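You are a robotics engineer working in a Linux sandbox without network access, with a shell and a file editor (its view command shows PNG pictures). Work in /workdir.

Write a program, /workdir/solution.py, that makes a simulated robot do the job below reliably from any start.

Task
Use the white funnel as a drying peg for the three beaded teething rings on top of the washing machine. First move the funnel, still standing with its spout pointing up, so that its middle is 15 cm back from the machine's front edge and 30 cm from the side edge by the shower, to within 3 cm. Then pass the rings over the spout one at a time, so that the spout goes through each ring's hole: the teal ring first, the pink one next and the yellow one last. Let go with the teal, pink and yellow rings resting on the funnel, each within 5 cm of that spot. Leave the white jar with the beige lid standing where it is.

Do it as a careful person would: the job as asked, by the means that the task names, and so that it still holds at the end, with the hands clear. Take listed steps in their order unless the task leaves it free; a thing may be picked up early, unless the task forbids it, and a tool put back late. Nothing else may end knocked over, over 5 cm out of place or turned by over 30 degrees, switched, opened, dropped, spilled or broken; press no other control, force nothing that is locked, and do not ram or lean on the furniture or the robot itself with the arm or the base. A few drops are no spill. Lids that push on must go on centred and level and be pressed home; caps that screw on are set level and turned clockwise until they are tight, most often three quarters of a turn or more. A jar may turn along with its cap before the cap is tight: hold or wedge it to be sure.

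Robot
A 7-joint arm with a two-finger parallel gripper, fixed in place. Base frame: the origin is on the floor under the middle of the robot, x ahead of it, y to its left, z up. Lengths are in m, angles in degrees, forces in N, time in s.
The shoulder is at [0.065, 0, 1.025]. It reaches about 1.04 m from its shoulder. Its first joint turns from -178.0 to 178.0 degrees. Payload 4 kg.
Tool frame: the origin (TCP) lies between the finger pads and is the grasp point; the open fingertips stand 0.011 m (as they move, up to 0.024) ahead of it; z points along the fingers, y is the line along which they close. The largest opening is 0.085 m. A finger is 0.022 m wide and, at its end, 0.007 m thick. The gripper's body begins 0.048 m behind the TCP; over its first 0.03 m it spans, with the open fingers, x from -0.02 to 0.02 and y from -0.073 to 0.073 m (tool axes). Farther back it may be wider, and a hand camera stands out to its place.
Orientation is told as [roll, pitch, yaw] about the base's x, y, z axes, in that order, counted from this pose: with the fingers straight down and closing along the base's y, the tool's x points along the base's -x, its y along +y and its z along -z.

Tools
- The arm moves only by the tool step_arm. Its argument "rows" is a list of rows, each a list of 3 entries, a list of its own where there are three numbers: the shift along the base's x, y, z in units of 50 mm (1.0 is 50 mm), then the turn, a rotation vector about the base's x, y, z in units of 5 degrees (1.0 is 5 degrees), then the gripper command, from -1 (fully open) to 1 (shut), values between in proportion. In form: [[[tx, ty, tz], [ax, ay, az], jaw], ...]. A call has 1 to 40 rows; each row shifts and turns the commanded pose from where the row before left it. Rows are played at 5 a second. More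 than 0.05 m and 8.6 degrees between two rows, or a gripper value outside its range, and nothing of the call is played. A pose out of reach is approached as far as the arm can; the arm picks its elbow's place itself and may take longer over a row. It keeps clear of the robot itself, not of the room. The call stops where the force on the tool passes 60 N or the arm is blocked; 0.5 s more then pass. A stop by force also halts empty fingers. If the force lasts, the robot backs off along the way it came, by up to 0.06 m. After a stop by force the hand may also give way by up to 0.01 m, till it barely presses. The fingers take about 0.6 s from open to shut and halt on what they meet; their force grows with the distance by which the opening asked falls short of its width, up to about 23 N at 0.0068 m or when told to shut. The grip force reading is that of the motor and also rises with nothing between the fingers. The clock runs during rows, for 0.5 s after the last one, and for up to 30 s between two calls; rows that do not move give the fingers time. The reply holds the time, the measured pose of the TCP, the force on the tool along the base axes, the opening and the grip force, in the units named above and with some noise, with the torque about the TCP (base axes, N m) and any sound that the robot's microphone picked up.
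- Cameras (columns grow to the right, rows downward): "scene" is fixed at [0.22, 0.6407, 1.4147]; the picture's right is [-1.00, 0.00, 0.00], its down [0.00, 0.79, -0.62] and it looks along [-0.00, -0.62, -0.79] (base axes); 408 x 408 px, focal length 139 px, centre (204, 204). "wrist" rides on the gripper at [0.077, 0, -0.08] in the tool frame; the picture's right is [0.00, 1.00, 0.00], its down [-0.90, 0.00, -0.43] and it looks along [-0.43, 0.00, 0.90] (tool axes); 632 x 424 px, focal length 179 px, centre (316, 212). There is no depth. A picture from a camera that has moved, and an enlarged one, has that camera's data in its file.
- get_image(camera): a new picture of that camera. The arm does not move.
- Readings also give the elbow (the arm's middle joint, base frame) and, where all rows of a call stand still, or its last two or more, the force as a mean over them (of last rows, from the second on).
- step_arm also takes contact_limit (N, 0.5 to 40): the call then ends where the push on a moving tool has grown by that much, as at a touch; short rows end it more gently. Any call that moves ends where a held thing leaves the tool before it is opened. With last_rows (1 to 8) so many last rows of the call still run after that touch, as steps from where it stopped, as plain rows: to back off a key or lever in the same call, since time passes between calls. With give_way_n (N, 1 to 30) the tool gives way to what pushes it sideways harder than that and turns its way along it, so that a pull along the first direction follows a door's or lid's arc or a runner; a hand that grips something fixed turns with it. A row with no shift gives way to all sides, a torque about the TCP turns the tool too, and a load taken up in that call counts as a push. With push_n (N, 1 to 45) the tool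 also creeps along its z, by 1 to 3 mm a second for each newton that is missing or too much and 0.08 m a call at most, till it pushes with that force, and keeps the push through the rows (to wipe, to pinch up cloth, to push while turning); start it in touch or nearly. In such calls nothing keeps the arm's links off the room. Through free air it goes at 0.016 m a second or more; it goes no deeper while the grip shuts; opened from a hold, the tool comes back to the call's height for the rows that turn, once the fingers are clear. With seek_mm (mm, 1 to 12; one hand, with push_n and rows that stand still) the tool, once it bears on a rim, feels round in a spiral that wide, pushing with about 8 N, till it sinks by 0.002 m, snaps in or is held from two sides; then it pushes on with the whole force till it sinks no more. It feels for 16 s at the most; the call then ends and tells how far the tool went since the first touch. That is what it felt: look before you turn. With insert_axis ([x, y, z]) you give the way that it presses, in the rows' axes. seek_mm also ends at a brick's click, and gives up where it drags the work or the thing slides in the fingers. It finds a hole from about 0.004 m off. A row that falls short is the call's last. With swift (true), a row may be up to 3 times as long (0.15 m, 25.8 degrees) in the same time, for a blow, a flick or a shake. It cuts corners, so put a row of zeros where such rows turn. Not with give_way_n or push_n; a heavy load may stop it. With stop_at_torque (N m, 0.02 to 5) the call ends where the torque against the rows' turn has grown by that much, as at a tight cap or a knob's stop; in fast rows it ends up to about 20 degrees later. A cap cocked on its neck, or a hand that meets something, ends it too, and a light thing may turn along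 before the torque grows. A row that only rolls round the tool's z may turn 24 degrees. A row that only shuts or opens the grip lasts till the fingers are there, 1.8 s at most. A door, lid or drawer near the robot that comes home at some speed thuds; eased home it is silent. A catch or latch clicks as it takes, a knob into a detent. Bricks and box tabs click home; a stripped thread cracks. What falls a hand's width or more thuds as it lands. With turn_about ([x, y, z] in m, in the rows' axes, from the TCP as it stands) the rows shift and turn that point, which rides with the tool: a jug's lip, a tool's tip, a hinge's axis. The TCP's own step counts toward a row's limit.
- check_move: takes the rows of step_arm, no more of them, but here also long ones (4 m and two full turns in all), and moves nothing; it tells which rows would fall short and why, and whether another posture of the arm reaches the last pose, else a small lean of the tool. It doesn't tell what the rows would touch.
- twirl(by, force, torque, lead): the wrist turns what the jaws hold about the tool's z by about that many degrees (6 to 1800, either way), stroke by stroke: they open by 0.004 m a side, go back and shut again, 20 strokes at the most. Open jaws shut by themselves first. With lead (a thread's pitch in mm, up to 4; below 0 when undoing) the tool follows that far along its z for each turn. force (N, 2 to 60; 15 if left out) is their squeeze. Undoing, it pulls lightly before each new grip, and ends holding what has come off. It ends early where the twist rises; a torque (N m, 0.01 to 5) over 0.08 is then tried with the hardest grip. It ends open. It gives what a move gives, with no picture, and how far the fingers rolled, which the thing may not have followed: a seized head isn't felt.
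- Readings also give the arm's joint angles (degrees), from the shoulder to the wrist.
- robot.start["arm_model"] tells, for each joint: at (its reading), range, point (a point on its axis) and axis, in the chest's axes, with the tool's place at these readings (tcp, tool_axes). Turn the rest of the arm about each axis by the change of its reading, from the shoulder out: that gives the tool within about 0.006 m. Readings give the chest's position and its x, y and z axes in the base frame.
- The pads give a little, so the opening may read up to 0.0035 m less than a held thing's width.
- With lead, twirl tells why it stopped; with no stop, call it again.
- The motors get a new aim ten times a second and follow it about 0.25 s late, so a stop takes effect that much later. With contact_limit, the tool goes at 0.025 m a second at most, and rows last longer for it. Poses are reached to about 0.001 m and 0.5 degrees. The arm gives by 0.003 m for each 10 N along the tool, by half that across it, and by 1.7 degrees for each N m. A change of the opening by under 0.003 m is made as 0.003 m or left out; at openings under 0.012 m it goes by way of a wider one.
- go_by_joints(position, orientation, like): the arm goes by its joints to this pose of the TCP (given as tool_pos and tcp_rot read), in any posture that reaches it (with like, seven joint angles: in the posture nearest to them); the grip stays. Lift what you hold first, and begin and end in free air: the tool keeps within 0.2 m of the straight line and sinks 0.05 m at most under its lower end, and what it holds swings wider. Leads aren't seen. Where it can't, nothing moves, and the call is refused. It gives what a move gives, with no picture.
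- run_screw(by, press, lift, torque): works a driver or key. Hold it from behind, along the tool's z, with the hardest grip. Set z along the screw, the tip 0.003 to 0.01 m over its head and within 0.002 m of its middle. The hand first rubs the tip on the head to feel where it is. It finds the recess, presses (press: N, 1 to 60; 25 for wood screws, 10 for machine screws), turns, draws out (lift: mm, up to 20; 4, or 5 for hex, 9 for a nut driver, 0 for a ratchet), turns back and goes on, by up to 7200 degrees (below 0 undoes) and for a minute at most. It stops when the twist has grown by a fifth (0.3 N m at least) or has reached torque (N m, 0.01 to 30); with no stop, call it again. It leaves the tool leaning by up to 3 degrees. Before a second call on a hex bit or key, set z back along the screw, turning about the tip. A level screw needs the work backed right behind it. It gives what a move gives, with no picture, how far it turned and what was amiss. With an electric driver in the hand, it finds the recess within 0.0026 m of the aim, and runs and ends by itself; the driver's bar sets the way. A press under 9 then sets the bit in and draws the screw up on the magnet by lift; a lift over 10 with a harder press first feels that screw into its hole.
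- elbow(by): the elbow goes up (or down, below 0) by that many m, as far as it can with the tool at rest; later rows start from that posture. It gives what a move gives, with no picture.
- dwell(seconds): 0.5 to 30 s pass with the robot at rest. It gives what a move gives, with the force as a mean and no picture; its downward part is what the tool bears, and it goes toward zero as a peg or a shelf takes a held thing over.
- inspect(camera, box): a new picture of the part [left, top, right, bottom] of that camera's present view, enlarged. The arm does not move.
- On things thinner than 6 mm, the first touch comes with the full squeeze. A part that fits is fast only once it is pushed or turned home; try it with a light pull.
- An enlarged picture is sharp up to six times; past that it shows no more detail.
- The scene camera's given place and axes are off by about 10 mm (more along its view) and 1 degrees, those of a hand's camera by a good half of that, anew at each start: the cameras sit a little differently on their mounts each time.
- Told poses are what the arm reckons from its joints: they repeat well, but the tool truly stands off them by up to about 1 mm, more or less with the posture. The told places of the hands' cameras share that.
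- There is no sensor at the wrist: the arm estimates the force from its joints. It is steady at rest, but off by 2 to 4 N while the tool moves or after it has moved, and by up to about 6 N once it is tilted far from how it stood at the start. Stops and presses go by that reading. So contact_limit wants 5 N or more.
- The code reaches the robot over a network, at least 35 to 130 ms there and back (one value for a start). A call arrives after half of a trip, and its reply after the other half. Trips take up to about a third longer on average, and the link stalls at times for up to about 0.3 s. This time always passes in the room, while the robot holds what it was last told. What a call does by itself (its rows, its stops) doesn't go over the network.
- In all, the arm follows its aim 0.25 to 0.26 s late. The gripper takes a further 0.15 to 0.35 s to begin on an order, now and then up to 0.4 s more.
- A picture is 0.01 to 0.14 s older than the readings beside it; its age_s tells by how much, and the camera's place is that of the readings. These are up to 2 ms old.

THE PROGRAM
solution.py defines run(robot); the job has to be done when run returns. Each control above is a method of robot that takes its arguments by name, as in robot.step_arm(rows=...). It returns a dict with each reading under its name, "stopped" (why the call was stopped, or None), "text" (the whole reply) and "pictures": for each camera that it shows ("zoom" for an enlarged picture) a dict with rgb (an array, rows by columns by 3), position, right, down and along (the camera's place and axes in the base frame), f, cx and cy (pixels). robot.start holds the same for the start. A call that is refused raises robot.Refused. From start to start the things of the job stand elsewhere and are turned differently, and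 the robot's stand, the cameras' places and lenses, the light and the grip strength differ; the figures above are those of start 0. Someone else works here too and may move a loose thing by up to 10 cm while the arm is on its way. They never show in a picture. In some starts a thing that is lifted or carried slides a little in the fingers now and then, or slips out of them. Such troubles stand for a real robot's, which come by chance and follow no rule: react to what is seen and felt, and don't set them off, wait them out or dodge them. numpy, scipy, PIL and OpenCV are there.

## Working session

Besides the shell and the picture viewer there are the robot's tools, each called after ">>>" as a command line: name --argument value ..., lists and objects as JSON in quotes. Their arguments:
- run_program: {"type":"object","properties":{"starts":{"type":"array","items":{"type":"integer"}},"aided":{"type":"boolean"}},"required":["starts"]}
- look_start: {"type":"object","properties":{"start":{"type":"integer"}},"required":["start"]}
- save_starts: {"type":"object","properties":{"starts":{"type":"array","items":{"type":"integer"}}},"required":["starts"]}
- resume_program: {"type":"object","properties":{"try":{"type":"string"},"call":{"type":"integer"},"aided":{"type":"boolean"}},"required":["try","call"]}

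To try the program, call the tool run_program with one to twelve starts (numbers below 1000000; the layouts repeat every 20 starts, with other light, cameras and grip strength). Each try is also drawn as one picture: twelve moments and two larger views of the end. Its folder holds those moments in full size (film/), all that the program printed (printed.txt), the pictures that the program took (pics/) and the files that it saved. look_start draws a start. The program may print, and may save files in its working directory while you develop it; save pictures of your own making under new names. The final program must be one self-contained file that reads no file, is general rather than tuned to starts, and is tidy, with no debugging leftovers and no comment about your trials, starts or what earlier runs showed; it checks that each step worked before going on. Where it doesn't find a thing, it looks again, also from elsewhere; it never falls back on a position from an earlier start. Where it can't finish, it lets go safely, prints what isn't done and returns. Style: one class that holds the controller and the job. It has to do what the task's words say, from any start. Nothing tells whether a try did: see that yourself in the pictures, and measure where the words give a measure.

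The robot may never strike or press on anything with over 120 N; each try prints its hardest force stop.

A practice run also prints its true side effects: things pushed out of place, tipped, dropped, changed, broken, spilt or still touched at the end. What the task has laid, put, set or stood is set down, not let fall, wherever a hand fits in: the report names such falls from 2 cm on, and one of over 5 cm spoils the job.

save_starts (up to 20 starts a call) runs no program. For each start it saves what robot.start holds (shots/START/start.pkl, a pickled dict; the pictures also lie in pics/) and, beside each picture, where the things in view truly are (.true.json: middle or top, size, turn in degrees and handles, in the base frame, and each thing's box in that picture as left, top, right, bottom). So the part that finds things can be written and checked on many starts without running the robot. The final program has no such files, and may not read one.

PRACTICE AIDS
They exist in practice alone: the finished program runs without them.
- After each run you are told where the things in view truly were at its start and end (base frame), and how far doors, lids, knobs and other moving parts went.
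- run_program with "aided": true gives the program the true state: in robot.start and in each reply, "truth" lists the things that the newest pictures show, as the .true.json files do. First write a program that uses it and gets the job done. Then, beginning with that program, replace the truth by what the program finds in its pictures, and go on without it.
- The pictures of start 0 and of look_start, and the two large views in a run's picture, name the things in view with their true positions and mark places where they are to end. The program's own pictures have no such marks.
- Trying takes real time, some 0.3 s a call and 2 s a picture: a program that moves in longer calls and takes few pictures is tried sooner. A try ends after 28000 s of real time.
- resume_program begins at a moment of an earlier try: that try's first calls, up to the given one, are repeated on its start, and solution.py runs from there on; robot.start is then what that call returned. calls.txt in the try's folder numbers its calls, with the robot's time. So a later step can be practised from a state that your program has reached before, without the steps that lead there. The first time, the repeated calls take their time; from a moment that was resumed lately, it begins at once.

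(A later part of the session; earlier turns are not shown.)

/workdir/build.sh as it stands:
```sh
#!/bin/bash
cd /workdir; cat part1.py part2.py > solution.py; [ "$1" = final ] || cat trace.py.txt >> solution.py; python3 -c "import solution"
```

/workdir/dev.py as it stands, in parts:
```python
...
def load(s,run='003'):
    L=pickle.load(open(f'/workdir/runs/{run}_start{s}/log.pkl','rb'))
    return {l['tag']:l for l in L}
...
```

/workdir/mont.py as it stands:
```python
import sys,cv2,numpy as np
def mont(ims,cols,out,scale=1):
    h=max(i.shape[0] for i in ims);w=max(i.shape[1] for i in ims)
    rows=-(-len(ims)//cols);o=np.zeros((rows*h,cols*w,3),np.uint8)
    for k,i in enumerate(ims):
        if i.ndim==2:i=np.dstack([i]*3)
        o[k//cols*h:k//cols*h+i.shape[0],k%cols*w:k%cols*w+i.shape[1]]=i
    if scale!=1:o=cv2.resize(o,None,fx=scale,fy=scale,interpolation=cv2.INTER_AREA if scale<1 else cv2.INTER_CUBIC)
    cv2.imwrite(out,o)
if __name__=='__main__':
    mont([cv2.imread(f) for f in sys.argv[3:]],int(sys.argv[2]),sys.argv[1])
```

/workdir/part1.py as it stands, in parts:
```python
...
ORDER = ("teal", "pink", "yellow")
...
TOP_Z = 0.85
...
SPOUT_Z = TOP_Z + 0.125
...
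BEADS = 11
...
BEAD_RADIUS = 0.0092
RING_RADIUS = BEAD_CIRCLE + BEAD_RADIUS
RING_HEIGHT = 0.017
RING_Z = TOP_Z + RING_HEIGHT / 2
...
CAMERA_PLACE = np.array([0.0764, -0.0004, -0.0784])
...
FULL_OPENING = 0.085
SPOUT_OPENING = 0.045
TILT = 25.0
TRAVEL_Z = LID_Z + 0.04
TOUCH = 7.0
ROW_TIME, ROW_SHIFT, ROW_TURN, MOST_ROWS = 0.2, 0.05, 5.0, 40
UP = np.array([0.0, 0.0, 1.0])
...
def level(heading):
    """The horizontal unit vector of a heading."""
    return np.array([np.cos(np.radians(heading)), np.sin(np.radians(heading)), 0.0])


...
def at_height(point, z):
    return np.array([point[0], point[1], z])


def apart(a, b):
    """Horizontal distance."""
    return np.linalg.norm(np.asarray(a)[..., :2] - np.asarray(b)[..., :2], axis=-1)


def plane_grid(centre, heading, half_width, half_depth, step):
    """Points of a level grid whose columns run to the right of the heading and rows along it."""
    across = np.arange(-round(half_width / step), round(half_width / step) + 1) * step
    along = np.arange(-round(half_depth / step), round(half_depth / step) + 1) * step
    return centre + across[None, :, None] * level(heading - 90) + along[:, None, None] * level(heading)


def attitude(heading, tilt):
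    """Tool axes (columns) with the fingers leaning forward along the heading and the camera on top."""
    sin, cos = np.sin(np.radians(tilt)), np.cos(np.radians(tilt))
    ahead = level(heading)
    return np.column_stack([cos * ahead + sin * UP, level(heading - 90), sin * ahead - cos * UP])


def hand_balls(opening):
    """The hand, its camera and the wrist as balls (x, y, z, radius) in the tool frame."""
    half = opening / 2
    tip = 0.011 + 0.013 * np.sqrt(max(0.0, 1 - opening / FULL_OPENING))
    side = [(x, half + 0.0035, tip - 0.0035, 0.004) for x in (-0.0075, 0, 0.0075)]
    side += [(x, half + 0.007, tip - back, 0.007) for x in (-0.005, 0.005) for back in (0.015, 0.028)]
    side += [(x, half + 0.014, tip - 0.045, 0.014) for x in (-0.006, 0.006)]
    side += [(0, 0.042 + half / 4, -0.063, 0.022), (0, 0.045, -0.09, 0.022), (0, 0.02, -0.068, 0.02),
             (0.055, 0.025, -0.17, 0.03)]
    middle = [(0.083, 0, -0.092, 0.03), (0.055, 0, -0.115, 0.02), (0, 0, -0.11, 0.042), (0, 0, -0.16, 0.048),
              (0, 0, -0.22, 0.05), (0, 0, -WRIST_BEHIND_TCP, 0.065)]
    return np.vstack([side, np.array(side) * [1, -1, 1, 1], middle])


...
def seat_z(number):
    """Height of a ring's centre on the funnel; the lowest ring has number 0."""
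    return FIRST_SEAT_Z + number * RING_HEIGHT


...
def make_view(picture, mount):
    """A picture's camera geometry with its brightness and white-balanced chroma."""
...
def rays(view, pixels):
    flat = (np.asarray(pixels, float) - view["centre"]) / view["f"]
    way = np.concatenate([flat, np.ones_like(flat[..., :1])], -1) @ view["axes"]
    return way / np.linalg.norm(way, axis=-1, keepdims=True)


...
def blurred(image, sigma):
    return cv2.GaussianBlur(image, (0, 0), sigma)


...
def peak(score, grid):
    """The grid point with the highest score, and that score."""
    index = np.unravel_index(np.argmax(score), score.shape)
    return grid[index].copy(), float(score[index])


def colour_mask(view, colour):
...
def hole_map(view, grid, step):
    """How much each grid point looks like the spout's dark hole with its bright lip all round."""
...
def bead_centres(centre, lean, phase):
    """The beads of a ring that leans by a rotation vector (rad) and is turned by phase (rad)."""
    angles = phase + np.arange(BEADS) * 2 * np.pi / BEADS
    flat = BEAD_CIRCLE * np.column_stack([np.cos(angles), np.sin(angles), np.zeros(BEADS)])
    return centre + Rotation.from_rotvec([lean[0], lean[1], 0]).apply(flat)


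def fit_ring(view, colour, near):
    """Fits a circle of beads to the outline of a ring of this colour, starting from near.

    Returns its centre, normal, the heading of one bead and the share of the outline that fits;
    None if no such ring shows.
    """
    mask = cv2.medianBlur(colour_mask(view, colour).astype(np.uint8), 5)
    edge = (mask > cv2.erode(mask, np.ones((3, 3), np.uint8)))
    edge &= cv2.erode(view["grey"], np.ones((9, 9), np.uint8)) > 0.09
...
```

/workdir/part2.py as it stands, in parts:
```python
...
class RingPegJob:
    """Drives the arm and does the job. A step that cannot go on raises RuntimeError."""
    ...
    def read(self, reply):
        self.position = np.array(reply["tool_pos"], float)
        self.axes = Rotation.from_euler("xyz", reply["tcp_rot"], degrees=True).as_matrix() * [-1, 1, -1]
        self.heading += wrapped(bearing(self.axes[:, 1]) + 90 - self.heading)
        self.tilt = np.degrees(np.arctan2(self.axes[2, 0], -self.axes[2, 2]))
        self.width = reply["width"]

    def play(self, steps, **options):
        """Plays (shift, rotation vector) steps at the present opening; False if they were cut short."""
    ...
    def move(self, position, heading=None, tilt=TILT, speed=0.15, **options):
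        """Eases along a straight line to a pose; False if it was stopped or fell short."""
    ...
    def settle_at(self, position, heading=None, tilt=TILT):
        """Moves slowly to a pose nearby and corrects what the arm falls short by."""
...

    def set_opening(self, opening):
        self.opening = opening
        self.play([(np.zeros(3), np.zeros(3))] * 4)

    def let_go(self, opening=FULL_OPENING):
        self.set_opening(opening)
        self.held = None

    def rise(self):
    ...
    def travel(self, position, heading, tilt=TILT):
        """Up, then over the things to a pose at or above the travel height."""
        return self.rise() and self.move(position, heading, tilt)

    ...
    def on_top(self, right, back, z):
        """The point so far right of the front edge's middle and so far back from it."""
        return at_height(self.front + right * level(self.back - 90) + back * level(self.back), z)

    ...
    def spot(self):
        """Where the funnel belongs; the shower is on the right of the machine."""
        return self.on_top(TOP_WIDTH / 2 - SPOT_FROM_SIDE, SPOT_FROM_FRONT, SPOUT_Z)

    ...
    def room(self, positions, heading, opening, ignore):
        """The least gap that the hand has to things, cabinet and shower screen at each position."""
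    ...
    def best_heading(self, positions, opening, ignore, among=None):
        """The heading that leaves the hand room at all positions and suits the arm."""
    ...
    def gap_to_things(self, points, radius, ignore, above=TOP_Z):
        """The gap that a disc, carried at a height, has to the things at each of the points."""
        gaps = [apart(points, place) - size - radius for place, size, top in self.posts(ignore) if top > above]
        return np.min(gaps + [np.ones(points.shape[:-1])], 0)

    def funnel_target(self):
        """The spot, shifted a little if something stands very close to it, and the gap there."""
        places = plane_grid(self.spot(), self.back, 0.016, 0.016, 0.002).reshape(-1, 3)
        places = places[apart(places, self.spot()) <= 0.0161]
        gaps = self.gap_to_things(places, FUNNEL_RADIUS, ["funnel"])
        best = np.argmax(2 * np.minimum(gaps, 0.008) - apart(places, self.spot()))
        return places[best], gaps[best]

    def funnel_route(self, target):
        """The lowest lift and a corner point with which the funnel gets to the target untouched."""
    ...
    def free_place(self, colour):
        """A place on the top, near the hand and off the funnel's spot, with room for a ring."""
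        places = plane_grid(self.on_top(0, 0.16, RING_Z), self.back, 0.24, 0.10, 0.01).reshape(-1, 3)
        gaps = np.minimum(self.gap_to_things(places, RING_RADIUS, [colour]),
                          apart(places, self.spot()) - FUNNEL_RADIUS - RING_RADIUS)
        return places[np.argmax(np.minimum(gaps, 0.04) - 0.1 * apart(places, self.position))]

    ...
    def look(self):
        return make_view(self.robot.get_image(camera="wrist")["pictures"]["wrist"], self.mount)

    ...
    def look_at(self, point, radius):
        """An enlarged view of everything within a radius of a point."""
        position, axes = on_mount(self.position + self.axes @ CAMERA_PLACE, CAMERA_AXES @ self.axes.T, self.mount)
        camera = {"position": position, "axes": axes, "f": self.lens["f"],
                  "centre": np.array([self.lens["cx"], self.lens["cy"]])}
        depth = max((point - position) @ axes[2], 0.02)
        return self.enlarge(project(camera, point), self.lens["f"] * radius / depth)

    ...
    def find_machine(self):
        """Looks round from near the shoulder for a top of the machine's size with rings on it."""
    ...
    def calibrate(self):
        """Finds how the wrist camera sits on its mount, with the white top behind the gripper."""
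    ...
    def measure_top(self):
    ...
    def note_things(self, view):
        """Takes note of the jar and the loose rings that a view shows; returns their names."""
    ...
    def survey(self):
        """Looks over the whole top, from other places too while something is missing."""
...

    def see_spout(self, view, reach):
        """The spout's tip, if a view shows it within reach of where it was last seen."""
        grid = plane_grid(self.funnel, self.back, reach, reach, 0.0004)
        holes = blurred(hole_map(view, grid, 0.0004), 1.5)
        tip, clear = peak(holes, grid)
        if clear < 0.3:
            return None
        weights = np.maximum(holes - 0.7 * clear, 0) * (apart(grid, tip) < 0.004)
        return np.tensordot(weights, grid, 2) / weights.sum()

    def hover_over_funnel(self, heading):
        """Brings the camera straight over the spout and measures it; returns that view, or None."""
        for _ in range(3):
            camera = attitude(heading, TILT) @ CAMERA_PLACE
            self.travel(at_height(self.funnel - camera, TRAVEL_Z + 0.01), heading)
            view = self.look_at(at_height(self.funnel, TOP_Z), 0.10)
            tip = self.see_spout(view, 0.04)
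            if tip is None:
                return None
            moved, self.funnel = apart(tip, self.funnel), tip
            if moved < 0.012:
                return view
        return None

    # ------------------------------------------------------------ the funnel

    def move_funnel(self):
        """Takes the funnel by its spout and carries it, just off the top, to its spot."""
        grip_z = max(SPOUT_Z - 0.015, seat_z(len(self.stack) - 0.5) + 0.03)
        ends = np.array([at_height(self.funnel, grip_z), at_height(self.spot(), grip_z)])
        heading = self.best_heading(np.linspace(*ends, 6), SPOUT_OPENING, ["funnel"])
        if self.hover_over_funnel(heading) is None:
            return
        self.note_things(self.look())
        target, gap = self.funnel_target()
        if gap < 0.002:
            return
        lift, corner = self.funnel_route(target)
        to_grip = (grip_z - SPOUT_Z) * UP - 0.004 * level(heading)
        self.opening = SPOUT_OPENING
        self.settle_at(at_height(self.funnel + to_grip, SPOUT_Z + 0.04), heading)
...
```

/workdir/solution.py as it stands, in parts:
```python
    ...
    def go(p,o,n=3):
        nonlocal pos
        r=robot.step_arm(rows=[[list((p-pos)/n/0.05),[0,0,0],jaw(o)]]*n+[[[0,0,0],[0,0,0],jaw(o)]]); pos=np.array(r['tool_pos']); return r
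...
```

View /workdir/v/a.png

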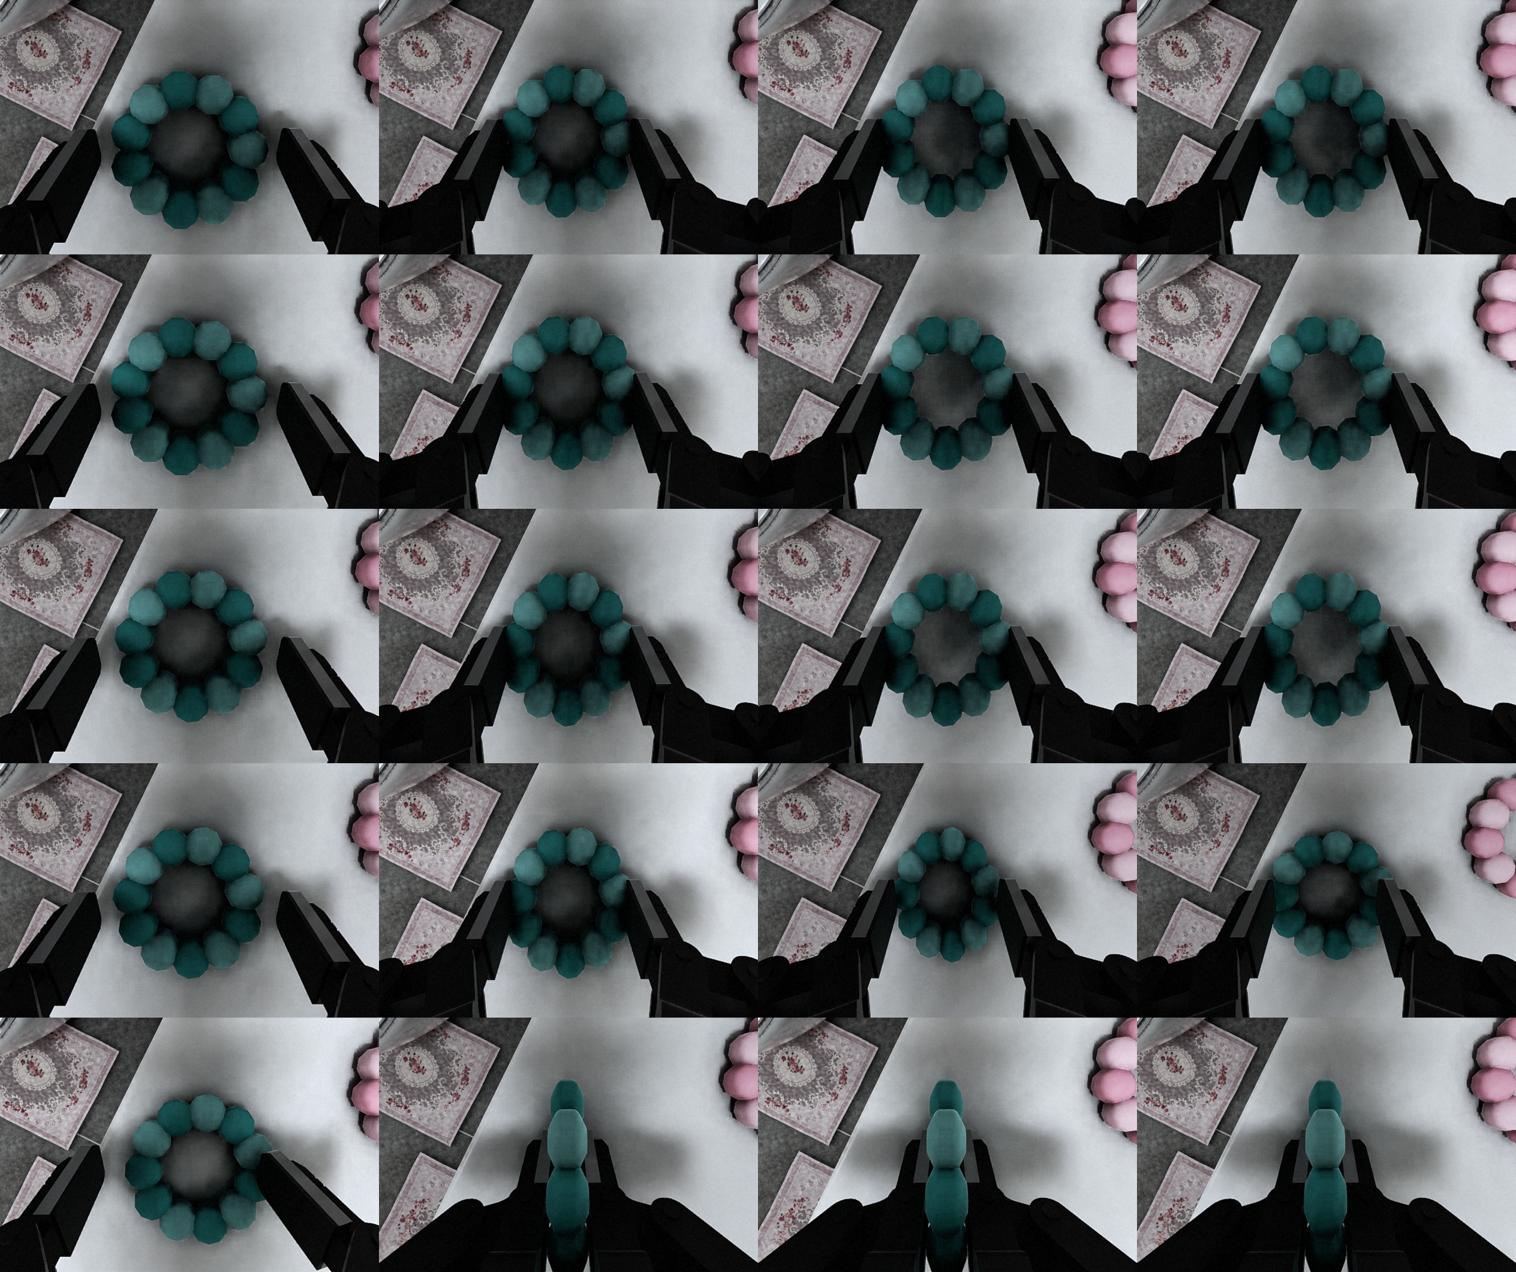

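```bash
cd /workdir && python3 - <<'EOF'
s=open('part1.py').read()
s=s.replace('''SPOUT_OPENING = 0.045
TILT = 25.0
''','''SPOUT_OPENING = 0.045
RING_OPENING = 0.055
TILT = 20.0
''')
s=s.replace('''def hand_balls(opening):
    """The hand, its camera and the wrist as balls (x, y, z, radius) in the tool frame."""
    half = opening / 2
    tip = 0.011 + 0.013 * np.sqrt(max(0.0, 1 - opening / FULL_OPENING))
''','''def fingertip(opening):
    """How far the fingertips stand ahead of the TCP; they swing forward on their links as they close."""
    return np.sqrt(0.057 ** 2 - (opening / 2 - 0.006) ** 2) - 0.0325


def finger_depth(opening):
    """How far the lowest corner of the fingers lies under the TCP of the tilted hand."""
    return fingertip(opening) * np.cos(np.radians(TILT)) + 0.011 * np.sin(np.radians(TILT)) + 0.001


def hand_balls(opening):
    """The hand, its camera and the wrist as balls (x, y, z, radius) in the tool frame."""
    half, tip = opening / 2, fingertip(opening)
''')
a=s.index('def fit_ring(')
s=s[:a]+'''def fit_ring(view, colour, near, squeeze=np.eye(3)):
    """Fits a circle of beads to the outline of a ring of this colour, starting from near.

    The matrix squeeze tells how a grip has flattened the soft ring. Returns its centre, its normal
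    and the share of the outline that fits; None if no such ring shows there.
    """
    mask = cv2.medianBlur(colour_mask(view, colour).astype(np.uint8), 5)
    edge = (mask > cv2.erode(mask, np.ones((3, 3), np.uint8)))
    edge &= cv2.erode(view["grey"], np.ones((9, 9), np.uint8)) > 0.09
    way = rays(view, np.argwhere(edge)[:, ::-1])
    way = way[np.linalg.norm(np.cross(way, near - view["position"]), axis=1) < RING_RADIUS + 0.02]
    if len(way) < 150:
        return None
    way = way[::max(1, len(way) // 250)] @ np.linalg.inv(squeeze)
    way /= np.linalg.norm(way, axis=1, keepdims=True)
    guess = np.linalg.solve(squeeze, near - view["position"])

    def misfit(x):
        beads = bead_centres(x[:3], x[3:5], x[5])
        nearest = ((beads ** 2).sum(1) - (way @ beads.T) ** 2).min(1)
        return 1000 * (np.sqrt(np.maximum(nearest, 0)) - x[6])

    def solve(x, tolerance):
        return least_squares(lambda x: np.r_[misfit(x), 2 * x[3:5], 3000 * (x[6] - BEAD_RADIUS)], x, loss="cauchy",
                             f_scale=tolerance, x_scale=[1e-3] * 3 + [0.05] * 3 + [1e-3], max_nfev=25)

    def share(fit):
        return float(np.mean(np.abs(misfit(fit.x)) < 0.8))

    fits = []
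    for lean in ((0, 0), (0.5, 0), (-0.5, 0), (0, 0.5), (0, -0.5)):
        for phase in np.arange(3) * 2 * np.pi / BEADS / 3:
            fits.append(solve(solve(np.r_[guess, lean, phase, BEAD_RADIUS], 3.0).x, 0.5))
        best = min(fits, key=lambda fit: fit.cost)
        if share(best) > 0.85:
            break
    if share(best) < 0.5 or np.linalg.norm(best.x[:3] - guess) > 0.05:
        return None
    normal = np.linalg.solve(squeeze, Rotation.from_rotvec([*best.x[3:5], 0]).apply(UP))
    return {"centre": view["position"] + squeeze @ best.x[:3], "share": share(best),
            "normal": normal / np.linalg.norm(normal) * np.sign(normal[2])}
'''
open('part1.py','w').write(s)
EOF
cat dev.py; cat runs/006_start3/pics/$(ls runs/006_start3/pics | grep zoom.json | tail -1); ls runs/006_start3/pics | grep zoom.png | tail -21 | tr '\n' ' '
```

```text
import pickle,json,cv2,numpy as np,glob
from mont import mont
STARTS=(0,2,5,6,9,10,12,13,15,17,18,19)
def truth(s):
    T={}
    for c in ('scene','wrist'):
        for t in json.load(open(f'/workdir/shots/{s%20}/pics/000_{c}.true.json'))['things']:
            T[(t['name'],tuple(t.get('centre',t.get('top'))))]=t
    T=list(T.values())
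    g=lambda n:[np.array(t.get('centre',t.get('top'))) for t in T if t['name']==n]
    r=g('teething ring')
    return dict(teal=r[0],pink=r[1],yellow=r[2],funnel=g('funnel')[0],goal=g('washer top')[0],jar=g('scent bead jar')[0])
def load(s,run='003'):
    L=pickle.load(open(f'/workdir/runs/{run}_start{s}/log.pkl','rb'))
    return {l['tag']:l for l in L}
def pproj(p,P):
    d=np.array(P)-p['position'];z=d@p['along']
    return np.stack([p['cx']+p['f']*(d@p['right'])/z,p['cy']+p['f']*(d@p['down'])/z],-1)-.5
{"position": [0.3601, 0.5897, 0.9782], "right": [0.9455, -0.3256, 0.0015], "down": [-0.3256, -0.9454, 0.0108], "along": [-0.0021, -0.0106, -0.9999], "f": 376.6, "cx": 316.0, "cy": 130.9, "age_s": 0.109}070_zoom.png 074_zoom.png 076_zoom.png 080_zoom.png 083_zoom.png 087_zoom.png 089_zoom.png 093_zoom.png 096_zoom.png 100_zoom.png 102_zoom.png 106_zoom.png 109_zoom.png 113_zoom.png 115_zoom.png 119_zoom.png 122_zoom.png 125_zoom.png 128_zoom.png 132_zoom.png 135_zoom.png 
```

```bash
cd /workdir && export OMP_NUM_THREADS=1 OPENBLAS_NUM_THREADS=1 && cat >> dev.py <<'EOF'
def pic(path):
    from PIL import Image
    p=json.load(open(path.replace('.png','.json')))
    p['rgb']=np.array(Image.open(path).convert('RGB'))
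    return p
EOF
cat > t8.py <<'EOF'
from dev import *
from part1 import *
import time
mount=np.array([0.001, 0.0002, 0.0057, -0.0033, -0.0005, -0.0076])
y=level(71.3-90)
for f,c,w in (('006_start3/pics/070',[0.343,0.557,0.858],.085),('006_start3/pics/076',[0.344,0.558,0.867],.0629),('006_start3/pics/089',[0.344,0.561,0.871],.0611),('006_start3/pics/102',[0.345,0.563,0.872],.058),('005_start3/pics/090',[0.346,0.561,0.896],.0445)):
    v=make_view(pic(f'runs/{f}_zoom.png'),mount)
    print(f,c,w)
    for s in ((1,) if w>.08 else np.round(w/np.array([.064,.068,.072,.076]),3)):
        t=time.time()
        r=fit_ring(v,'teal',np.array(c),np.eye(3)+(s-1)*np.outer(y,y))
        print('   ',s,r and (np.round(r['centre']-c,4),np.round(r['normal'],2),round(r['share'],2)),round(time.time()-t,2))
EOF
python3 t8.py
```

```text
006_start3/pics/070 [0.343, 0.557, 0.858] 0.085
    1 (array([0.0002, 0.0008, 0.003 ]), array([-0.01, -0.01,  1.  ]), 1.0) 0.06
006_start3/pics/076 [0.344, 0.558, 0.867] 0.0629
    0.983 (array([ 0.0002, -0.0002, -0.0036]), array([0.2 , 0.07, 0.98]), 0.71) 0.4
    0.925 (array([-0.0003,  0.    , -0.0002]), array([0.05, 0.04, 1.  ]), 0.95) 0.04
    0.874 (array([-0.0003,  0.0004,  0.004 ]), array([ 0.01, -0.05,  1.  ]), 1.0) 0.03
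    0.828 (array([-0.0002,  0.0009,  0.0085]), array([-0.03, -0.14,  0.99]), 0.89) 0.04
006_start3/pics/089 [0.344, 0.561, 0.871] 0.0611
    0.955 (array([ 0.0003, -0.0004, -0.0006]), array([0.04, 0.07, 1.  ]), 0.92) 0.04
    0.899 (array([ 0.0005, -0.0001,  0.0033]), array([ 0.02, -0.03,  1.  ]), 1.0) 0.03
    0.849 (array([0.0007, 0.0004, 0.008 ]), array([-0.02, -0.13,  0.99]), 0.86) 0.04
    0.804 (array([0.001 , 0.0009, 0.0129]), array([-0.07, -0.22,  0.97]), 0.76) 0.24
006_start3/pics/102 [0.345, 0.563, 0.872] 0.058
    0.906 (array([ 0.0004, -0.    , -0.0001]), array([0.07, 0.02, 1.  ]), 0.93) 0.04
    0.853 (array([0.0005, 0.0004, 0.004 ]), array([ 0.02, -0.06,  1.  ]), 0.99) 0.03
    0.806 (array([0.0008, 0.001 , 0.0087]), array([-0.02, -0.15,  0.99]), 0.87) 0.04
    0.763 None 0.1
005_start3/pics/090 [0.346, 0.561, 0.896] 0.0445
    0.695 (array([0.0002, 0.0007, 0.0021]), array([ 0.13, -0.04,  0.99]), 0.91) 0.04
    0.654 (array([0.0003, 0.0011, 0.0065]), array([ 0.08, -0.12,  0.99]), 0.91) 0.04
    0.618 None 0.15
    0.586 None 0.15
```

```bash
cd /workdir && export OMP_NUM_THREADS=1 OPENBLAS_NUM_THREADS=1 && python3 - <<'EOF'
s=open('part1.py').read()
a=s.index('def fit_ring(')
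s=s[:a]+'''def fit_ring(view, colour, near, across=np.zeros(3), flattened=1.0):
    """Fits a circle of beads to the outline of a ring of this colour, starting from near.

    A grip flattens the soft ring along the unit vector across, to about the given part of its width.
    Returns its centre, its normal and the share of the outline that fits; None if no such ring shows.
    """
    mask = cv2.medianBlur(colour_mask(view, colour).astype(np.uint8), 5)
    edge = (mask > cv2.erode(mask, np.ones((3, 3), np.uint8)))
    edge &= cv2.erode(view["grey"], np.ones((9, 9), np.uint8)) > 0.09
    outline = rays(view, np.argwhere(edge)[:, ::-1])
    guess = near - view["position"]
    outline = outline[np.linalg.norm(np.cross(outline, guess), axis=1) < RING_RADIUS + 0.02]
    if len(outline) < 150:
        return None
    outline = outline[::max(1, len(outline) // 250)]

    def rounding(x):
        return np.eye(3) + (1 / x[7] - 1) * np.outer(across, across)

    def misfit(x):
        way, beads = outline @ rounding(x), bead_centres(x[:3] @ rounding(x), x[3:5], x[5])
        nearest = ((beads ** 2).sum(1) - (way @ beads.T) ** 2 / (way ** 2).sum(1)[:, None]).min(1)
        return 1000 * (np.sqrt(np.maximum(nearest, 0)) - x[6])

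    def solve(x, tolerance):
        return least_squares(lambda x: np.r_[misfit(x), 2 * x[3:5], 3000 * (x[6] - BEAD_RADIUS), 10 * (x[7] - flattened)],
                             x, loss="cauchy", f_scale=tolerance, x_scale=[1e-3] * 3 + [0.05] * 3 + [1e-3, 0.03],
                             max_nfev=25)

    def share(fit):
        return float(np.mean(np.abs(misfit(fit.x)) < 0.8))

    fits = []
    for lean in ((0, 0), (0.5, 0), (-0.5, 0), (0, 0.5), (0, -0.5)):
        for phase in np.arange(3) * 2 * np.pi / BEADS / 3:
            fits.append(solve(solve(np.r_[guess, lean, phase, BEAD_RADIUS, flattened], 3.0).x, 0.5))
        best = min(fits, key=lambda fit: fit.cost)
        if share(best) > 0.85:
            break
    if share(best) < 0.5 or np.linalg.norm(best.x[:3] - guess) > 0.05:
        return None
    normal = Rotation.from_rotvec([*best.x[3:5], 0]).apply(UP) @ rounding(best.x)
    return {"centre": view["position"] + best.x[:3], "share": share(best), "s": best.x[7], "r": best.x[6],
            "normal": normal / np.linalg.norm(normal) * np.sign(normal[2])}
'''
open('part1.py','w').write(s)
EOF
cat > t8.py <<'EOF'
from dev import *
from part1 import *
import time
mount=np.array([0.001, 0.0002, 0.0057, -0.0033, -0.0005, -0.0076])
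y=level(71.3-90)
for f,c,w in (('006_start3/pics/070',[0.343,0.557,0.858],.085),('006_start3/pics/076',[0.344,0.558,0.867],.0629),('006_start3/pics/089',[0.344,0.561,0.871],.0611),('006_start3/pics/102',[0.345,0.563,0.872],.058),('005_start3/pics/090',[0.346,0.561,0.896],.0445)):
    v=make_view(pic(f'runs/{f}_zoom.png'),mount)
    print(f,c,w)
    for s in ((1,) if w>.08 else np.round(w/np.array([.064,.069,.076]),3)):
        t=time.time()
        r=fit_ring(v,'teal',np.array(c)+[.003,-.004,.005],y*(w<.08),s)
        print('   ',s,r and (np.round(r['centre']-c,4),np.round(r['normal'],2),round(r['share'],2),round(r['s'],3),round(w/r['s'],4),round(r['r'],4)),round(time.time()-t,2))
EOF
python3 t8.py
```

```text
006_start3/pics/070 [0.343, 0.557, 0.858] 0.085
    1 (array([0.0002, 0.0008, 0.003 ]), array([-0.01, -0.01,  1.  ]), 1.0, np.float64(1.0), np.float64(0.085), np.float64(0.0092)) 0.05
006_start3/pics/076 [0.344, 0.558, 0.867] 0.0629
    0.983 (array([-0.0003,  0.0003,  0.0028]), array([ 0.02, -0.02,  1.  ]), 1.0, np.float64(0.887), np.float64(0.0709), np.float64(0.0092)) 0.11
    0.912 (array([-0.0003,  0.0003,  0.0028]), array([ 0.02, -0.03,  1.  ]), 1.0, np.float64(0.887), np.float64(0.0709), np.float64(0.0092)) 0.06
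    0.828 (array([-0.0003,  0.0003,  0.0028]), array([ 0.02, -0.03,  1.  ]), 1.0, np.float64(0.886), np.float64(0.071), np.float64(0.0092)) 0.05
006_start3/pics/089 [0.344, 0.561, 0.871] 0.0611
    0.955 (array([ 0.0005, -0.0001,  0.0027]), array([ 0.02, -0.02,  1.  ]), 1.0, np.float64(0.907), np.float64(0.0673), np.float64(0.0092)) 0.04
    0.886 (array([ 0.0005, -0.0001,  0.0027]), array([ 0.02, -0.02,  1.  ]), 1.0, np.float64(0.907), np.float64(0.0674), np.float64(0.0092)) 0.04
    0.804 (array([ 0.0005, -0.0001,  0.0027]), array([ 0.02, -0.02,  1.  ]), 1.0, np.float64(0.907), np.float64(0.0674), np.float64(0.0092)) 0.05
006_start3/pics/102 [0.345, 0.563, 0.872] 0.058
    0.906 (array([0.0004, 0.0003, 0.0027]), array([ 0.04, -0.04,  1.  ]), 0.99, np.float64(0.868), np.float64(0.0668), np.float64(0.0091)) 0.05
    0.841 (array([0.0004, 0.0003, 0.0028]), array([ 0.04, -0.04,  1.  ]), 0.99, np.float64(0.868), np.float64(0.0668), np.float64(0.0091)) 0.05
    0.763 (array([0.0004, 0.0003, 0.0028]), array([ 0.04, -0.04,  1.  ]), 0.99, np.float64(0.868), np.float64(0.0668), np.float64(0.0091)) 0.05
005_start3/pics/090 [0.346, 0.561, 0.896] 0.0445
    0.695 (array([0.0002, 0.0009, 0.0038]), array([ 0.11, -0.07,  0.99]), 0.92, np.float64(0.678), np.float64(0.0656), np.float64(0.0089)) 0.06
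    0.645 (array([0.0002, 0.0009, 0.0038]), array([ 0.11, -0.07,  0.99]), 0.92, np.float64(0.678), np.float64(0.0657), np.float64(0.0089)) 0.06
    0.586 (array([0.0002, 0.0009, 0.0038]), array([ 0.11, -0.07,  0.99]), 0.92, np.float64(0.678), np.float64(0.0656), np.float64(0.0089)) 0.11
```

```bash
cd /workdir && export OMP_NUM_THREADS=1 OPENBLAS_NUM_THREADS=1 && python3 - <<'EOF'
s=open('part2.py').read()

s=s.replace('''    def set_opening(self, opening):
        self.opening = opening
        self.play([(np.zeros(3), np.zeros(3))] * 4)
''','''    def set_opening(self, opening):
        """Drives the fingers and waits until they are at rest; a soft ring takes a while to give."""
        self.opening = opening
        for _ in range(4):
            before = self.width
            if self.play([(np.zeros(3), np.zeros(3))] * 3) and abs(self.width - before) < 0.001:
                break
''')

a=s.index('    def see_spout(')
s=s[:a]+'''    def see_spout(self, view, reach):
        """The spout's tip, if a view shows it within reach of where it was last seen."""
        grid = plane_grid(self.funnel, self.back, reach + 0.008, reach + 0.008, 0.0004)
        holes = blurred(hole_map(view, grid, 0.0004), 1.5)
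        tip, clear = peak(holes * (apart(grid, self.funnel) < reach), grid)
        if clear < 0.3:
            return None
        weights = np.maximum(holes - 0.7 * clear, 0) * (apart(grid, tip) < 0.004)
        return np.tensordot(weights, grid, 2) / weights.sum()

    def hover_over_funnel(self, heading):
        """Brings the camera straight over the spout and measures it; returns that view, or None."""
        for _ in range(3):
            camera = attitude(heading, TILT) @ CAMERA_PLACE
            self.travel(at_height(self.funnel - camera, TRAVEL_Z + 0.01), heading)
            view = self.look_at(at_height(self.funnel, TOP_Z), 0.10)
            tip = self.see_spout(view, 0.04)
            if tip is None:
                return None
            moved, self.funnel = apart(tip, self.funnel), tip
            if moved < 0.012:
                return view
        return None

    def spout_still_there(self):
        tip = self.see_spout(self.look_at(self.funnel, 0.035), 0.008)
        if tip is not None:
            self.funnel = tip
        return tip is not None

    # ------------------------------------------------------------ the funnel

    def spout_grip(self, tip, heading):
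        """The TCP for pads on the spout, above any rings."""
        z = max(SPOUT_Z - 0.015, seat_z(len(self.stack) - 0.5) + finger_depth(0.012) + 0.003)
        return at_height(tip - 0.004 * level(heading), z)

    def move_funnel(self):
        """Takes the funnel by its spout and carries it, just off the top, to its spot."""
        way = np.linspace(self.spout_grip(self.funnel, self.back), self.spout_grip(self.spot(), self.back), 6)
        heading = self.best_heading(way, SPOUT_OPENING, ["funnel"])
        if self.hover_over_funnel(heading) is None:
            return
        self.note_things(self.look())
        target, gap = self.funnel_target()
        if gap < 0.002:
            return
        self.opening = SPOUT_OPENING
        if not (self.settle_at(at_height(self.spout_grip(self.funnel, heading), SPOUT_Z + 0.04), heading)
                and self.spout_still_there()
                and self.move(self.spout_grip(self.funnel, heading), heading, speed=0.05, contact_limit=TOUCH)
                and self.spout_still_there()):
            return
        self.set_opening(0.0)
        if self.has_spout():
            self.held = "funnel"
            lift, corner = self.funnel_route(target)
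            for point in (self.funnel, corner, target):
                if not (self.move(self.spout_grip(point, heading) + lift * UP, heading, speed=0.06)
                        and self.has_spout()):
                    break
        self.set_funnel_down()

    def has_spout(self):
        return 0.005 < self.width < 0.022

    def set_funnel_down(self):
        """Lowers the funnel onto the top, where the hand is, and lets go."""
        if self.has_spout():
            self.funnel = at_height(self.position + 0.004 * level(self.heading), SPOUT_Z)
            self.move(self.spout_grip(self.funnel, self.heading), speed=0.03, contact_limit=TOUCH)
        self.let_go(SPOUT_OPENING)

    # ------------------------------------------------------------ the rings

    def ring_grip(self, centre, heading):
        """The TCP for pads that span a ring at its widest, just clear of what it lies on."""
        return centre + (finger_depth(RING_OPENING) - RING_HEIGHT / 2 + 0.0005) * UP - 0.003 * level(heading)

    def see_loose_ring(self, colour, radius):
        """Measures a loose ring where it was last seen; None if it is not there."""
        ring = fit_ring(self.look_at(self.loose[colour], radius), colour, self.loose[colour])
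        if ring is not None:
            flat = ring["normal"][2] > np.cos(np.radians(10)) and ring["centre"][2] < RING_Z + 0.008
            self.loose[colour] = at_height(ring["centre"], RING_Z) if flat else ring["centre"]
        return ring

    def see_held_ring(self):
        """The ring as it sits in the fingers now (None if it has left them), and the view that shows it."""
        expected = self.position - self.ring_grip(np.zeros(3), self.heading)
        view = self.look_at(expected, 0.06)
        ring = fit_ring(view, self.held, expected, self.axes[:, 1], RING_OPENING / (2 * RING_RADIUS - 0.005))
        return (ring if ring and np.linalg.norm(ring["centre"] - expected) < 0.018 else None), view

    def pick_ring(self, colour):
        """Grips a ring lightly across its outside and lifts it; True if it came up with the hand."""
        heading = self.best_heading(self.ring_grip(self.loose[colour], self.back), FULL_OPENING, [colour])
        self.opening = FULL_OPENING
        self.travel(at_height(self.loose[colour] - 0.02 * level(heading), TRAVEL_Z), heading)
        self.note_things(self.look())
        if self.see_loose_ring(colour, 0.07) is None:
            return False
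        centre = self.loose[colour]
        heading = self.best_heading(self.ring_grip(centre, heading), FULL_OPENING, [colour])
        grip = self.ring_grip(centre, heading)
        if not (self.move(at_height(grip, TRAVEL_Z), heading) and self.move(grip + 0.03 * UP, heading, speed=0.1)
                and self.see_loose_ring(colour, 0.055) and apart(self.loose[colour], centre) < 0.008):
            return False
        grip = self.ring_grip(self.loose[colour], heading)
        if not (self.settle_at(grip + 0.018 * UP, heading)
                and self.move(grip, heading, speed=0.03, contact_limit=TOUCH)):
            return False
        self.set_opening(RING_OPENING)
        self.held = colour
        self.move(grip + (RING_HEIGHT + 0.01) * UP, heading, speed=0.05)
        if self.see_held_ring()[0] is None:
            self.let_go()
        return self.held is not None

    def carry_to_spout(self, heading):
        """Carries the held ring low toward the funnel, then up and over the spout."""
        way = np.linspace(self.position, at_height(self.funnel, self.position[2]), 40)
        free = ((self.room(way, self.heading, FULL_OPENING, [self.held]) > 0.012)
                & (self.gap_to_things(way, RING_RADIUS, [self.held]) > 0.015))
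        last = max(0, np.argmin(free) - 1)
        over = self.ring_grip(self.funnel + 0.025 * UP, heading)
        return ((last < 2 or self.move(way[last], speed=0.08))
                and self.move(at_height(self.position, over[2]), speed=0.1) and self.move(over, heading, speed=0.08))

    def thread_ring(self, colour):
        """Passes the held ring over the spout, lowers it to its seat and lets go."""
        seat = at_height(self.funnel, seat_z(len(self.stack)))
        heading = self.best_heading(self.ring_grip(seat, self.back), FULL_OPENING, ["funnel", colour])
        if not self.carry_to_spout(heading):
            return False
        for _ in range(4):
            ring, view = self.see_held_ring()
            tip = self.see_spout(view, 0.012)
            if ring is None or tip is None:
                return False
            self.funnel = tip
            miss = at_height(tip - ring["centre"], 0)
            if np.linalg.norm(miss) < 0.002:
                break
            self.settle_at(self.position + miss, heading)
        else:
            return False
        drop = ring["centre"][2] - seat[2] - 0.008
        self.move(self.position + miss - drop * UP, heading, speed=0.04, contact_limit=TOUCH)
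        self.see_held_ring()
        self.let_go()
        return True

    def lay_ring_down(self):
        """Lays the ring on a free place on the top, if it is still in the fingers, and opens them."""
        ring, _ = self.see_held_ring()
        if ring is not None:
            place = self.free_place(self.held)
            heading = self.best_heading(self.ring_grip(place, self.back), FULL_OPENING, [self.held])
            grip = self.ring_grip(place, heading) + 0.002 * UP
            if self.travel(at_height(grip, TRAVEL_Z), heading) and self.move(grip + 0.03 * UP, speed=0.1):
                self.move(grip, speed=0.03, contact_limit=TOUCH)
        self.let_go()

    def ring_is_seated(self, colour):
        """Looks down the spout: True if the ring lies round it, below its tip."""
        view = self.hover_over_funnel(self.heading)
        ring = view and fit_ring(view, colour, at_height(self.funnel, seat_z(len(self.stack))))
        return bool(ring) and apart(ring["centre"], self.funnel) < 0.015 and ring["centre"][2] < SPOUT_Z - 0.01

    def place_ring(self, colour):
        if not self.pick_ring(colour):
            return
        if not self.thread_ring(colour):
            self.lay_ring_down()
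        if self.ring_is_seated(colour):
            self.stack.append(colour)
            del self.loose[colour]

    # ------------------------------------------------------------ the whole job

    def run(self):
        self.find_machine()
        self.calibrate()
        self.measure_top()
        for _ in range(10):
            missing = self.survey()
            if "funnel" in missing:
                raise RuntimeError("the funnel is not seen standing on the top")
            if apart(self.funnel, self.spot()) > 0.02:
                self.move_funnel()
            elif len(self.stack) < len(ORDER):
                self.place_ring(ORDER[len(self.stack)])
            else:
                break
        self.travel(self.on_top(0, 0.03, TRAVEL_Z), self.back, 55)
        self.look_at(self.funnel - 0.05 * UP, 0.08)


def run(robot):
    RingPegJob(robot).run()
'''
open('part2.py','w').write(s)
t=open('trace.py.txt').read()
t=t.replace("""if l.split(':')[0] not in ('clock',""","""if not l.startswith(('joints allow','stopped')) and l.split(':')[0] not in ('mean force', 'clock',""")
t=t.replace("'lay_ring', 'check_ring',","'lay_ring_down', 'ring_is_seated',")
t=t.replace("""{t['centre']}/{t.get('tilt')}""","""{t['centre']}/{t.get('tilt')}""")
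t=t.replace("""_LOG.append(f'#{s.n} {name}')""","""_LOG.append(f'#{s.n} {name} pic{s.p}')""").replace("s.n = 0","s.n = 0; s.p = 0")
t=t.replace("_LOG.append(f'#{s.n} {name} pic{s.p}')","_LOG.append(f'#{s.n} {name}')")
open('trace.py.txt','w').write(t)
EOF
./build.sh
```

```text
(no output)
```

>>> run_program --starts '[3]' --aided true

```text
start 3: the program ran to its end; ended at 354 s after 290 calls; force stops 0; side effects: none; picture: runs/007_start3/film.png
truly, at the start (base frame, m): funnel middle [0.508, 0.291, 0.912], turned -126.0 degrees; washer top top [0.5, 0.363, 0.85], turned -45.0 degrees; teething ring middle [0.292, 0.496, 0.858], turned -176.0 degrees; teething ring middle [0.472, 0.559, 0.858], turned -29.0 degrees; teething ring middle [0.39, 0.433, 0.858], turned -25.0 degrees; scent bead jar middle [0.684, 0.325, 0.917], turned 9.0 degrees
truly, at the end (base frame, m): funnel middle [0.497, 0.358, 0.912], turned -126.0 degrees; washer top top [0.5, 0.363, 0.85], turned -45.0 degrees; teething ring middle [0.504, 0.224, 0.858], turned 147.0 degrees; teething ring middle [0.472, 0.559, 0.858], turned -29.0 degrees; teething ring middle [0.39, 0.433, 0.858], turned -25.0 degrees; scent bead jar middle [0.684, 0.325, 0.917], turned 9.0 degrees; washer program dial middle [0.377, 0.24, 0.783], turned to 0.0 degrees (shut 0.0, open 310.0); jar lid middle [0.684, 0.325, 0.991], turned 9.0 degrees; detergent drawer middle [0.302, 0.464, 0.764], slid to 0.0 (shut 0.0, open 0.17); toilet roll middle [0.702, 0.552, 1.027], turned 53.0 degrees; toilet roll middle [0.615, 0.629, 1.027], turned -41.0 degrees; toilet roll middle [0.697, 0.55, 0.929], turned 6.0 degrees; toilet roll middle [0.78, 0.466, 1.027], turned 147.0 degrees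; toilet roll middle [0.778, 0.467, 0.929], turned 100.0 degrees; toilet roll middle [0.618, 0.635, 0.929], turned -88.0 degrees
truly, parts that move: washer program dial turns from 0 (shut) to 310 (open) degrees: 0 at the start, 0 to 0 on the way, 0 at the end; detergent drawer slides from 0 (shut) to 170 (open) mm: 0 at the start, 0 to 0 on the way, 0 at the end; washer door turns from 0 (shut) to 125 (open) degrees: 0 at the start, 0 to 0 on the way, 0 at the end
```

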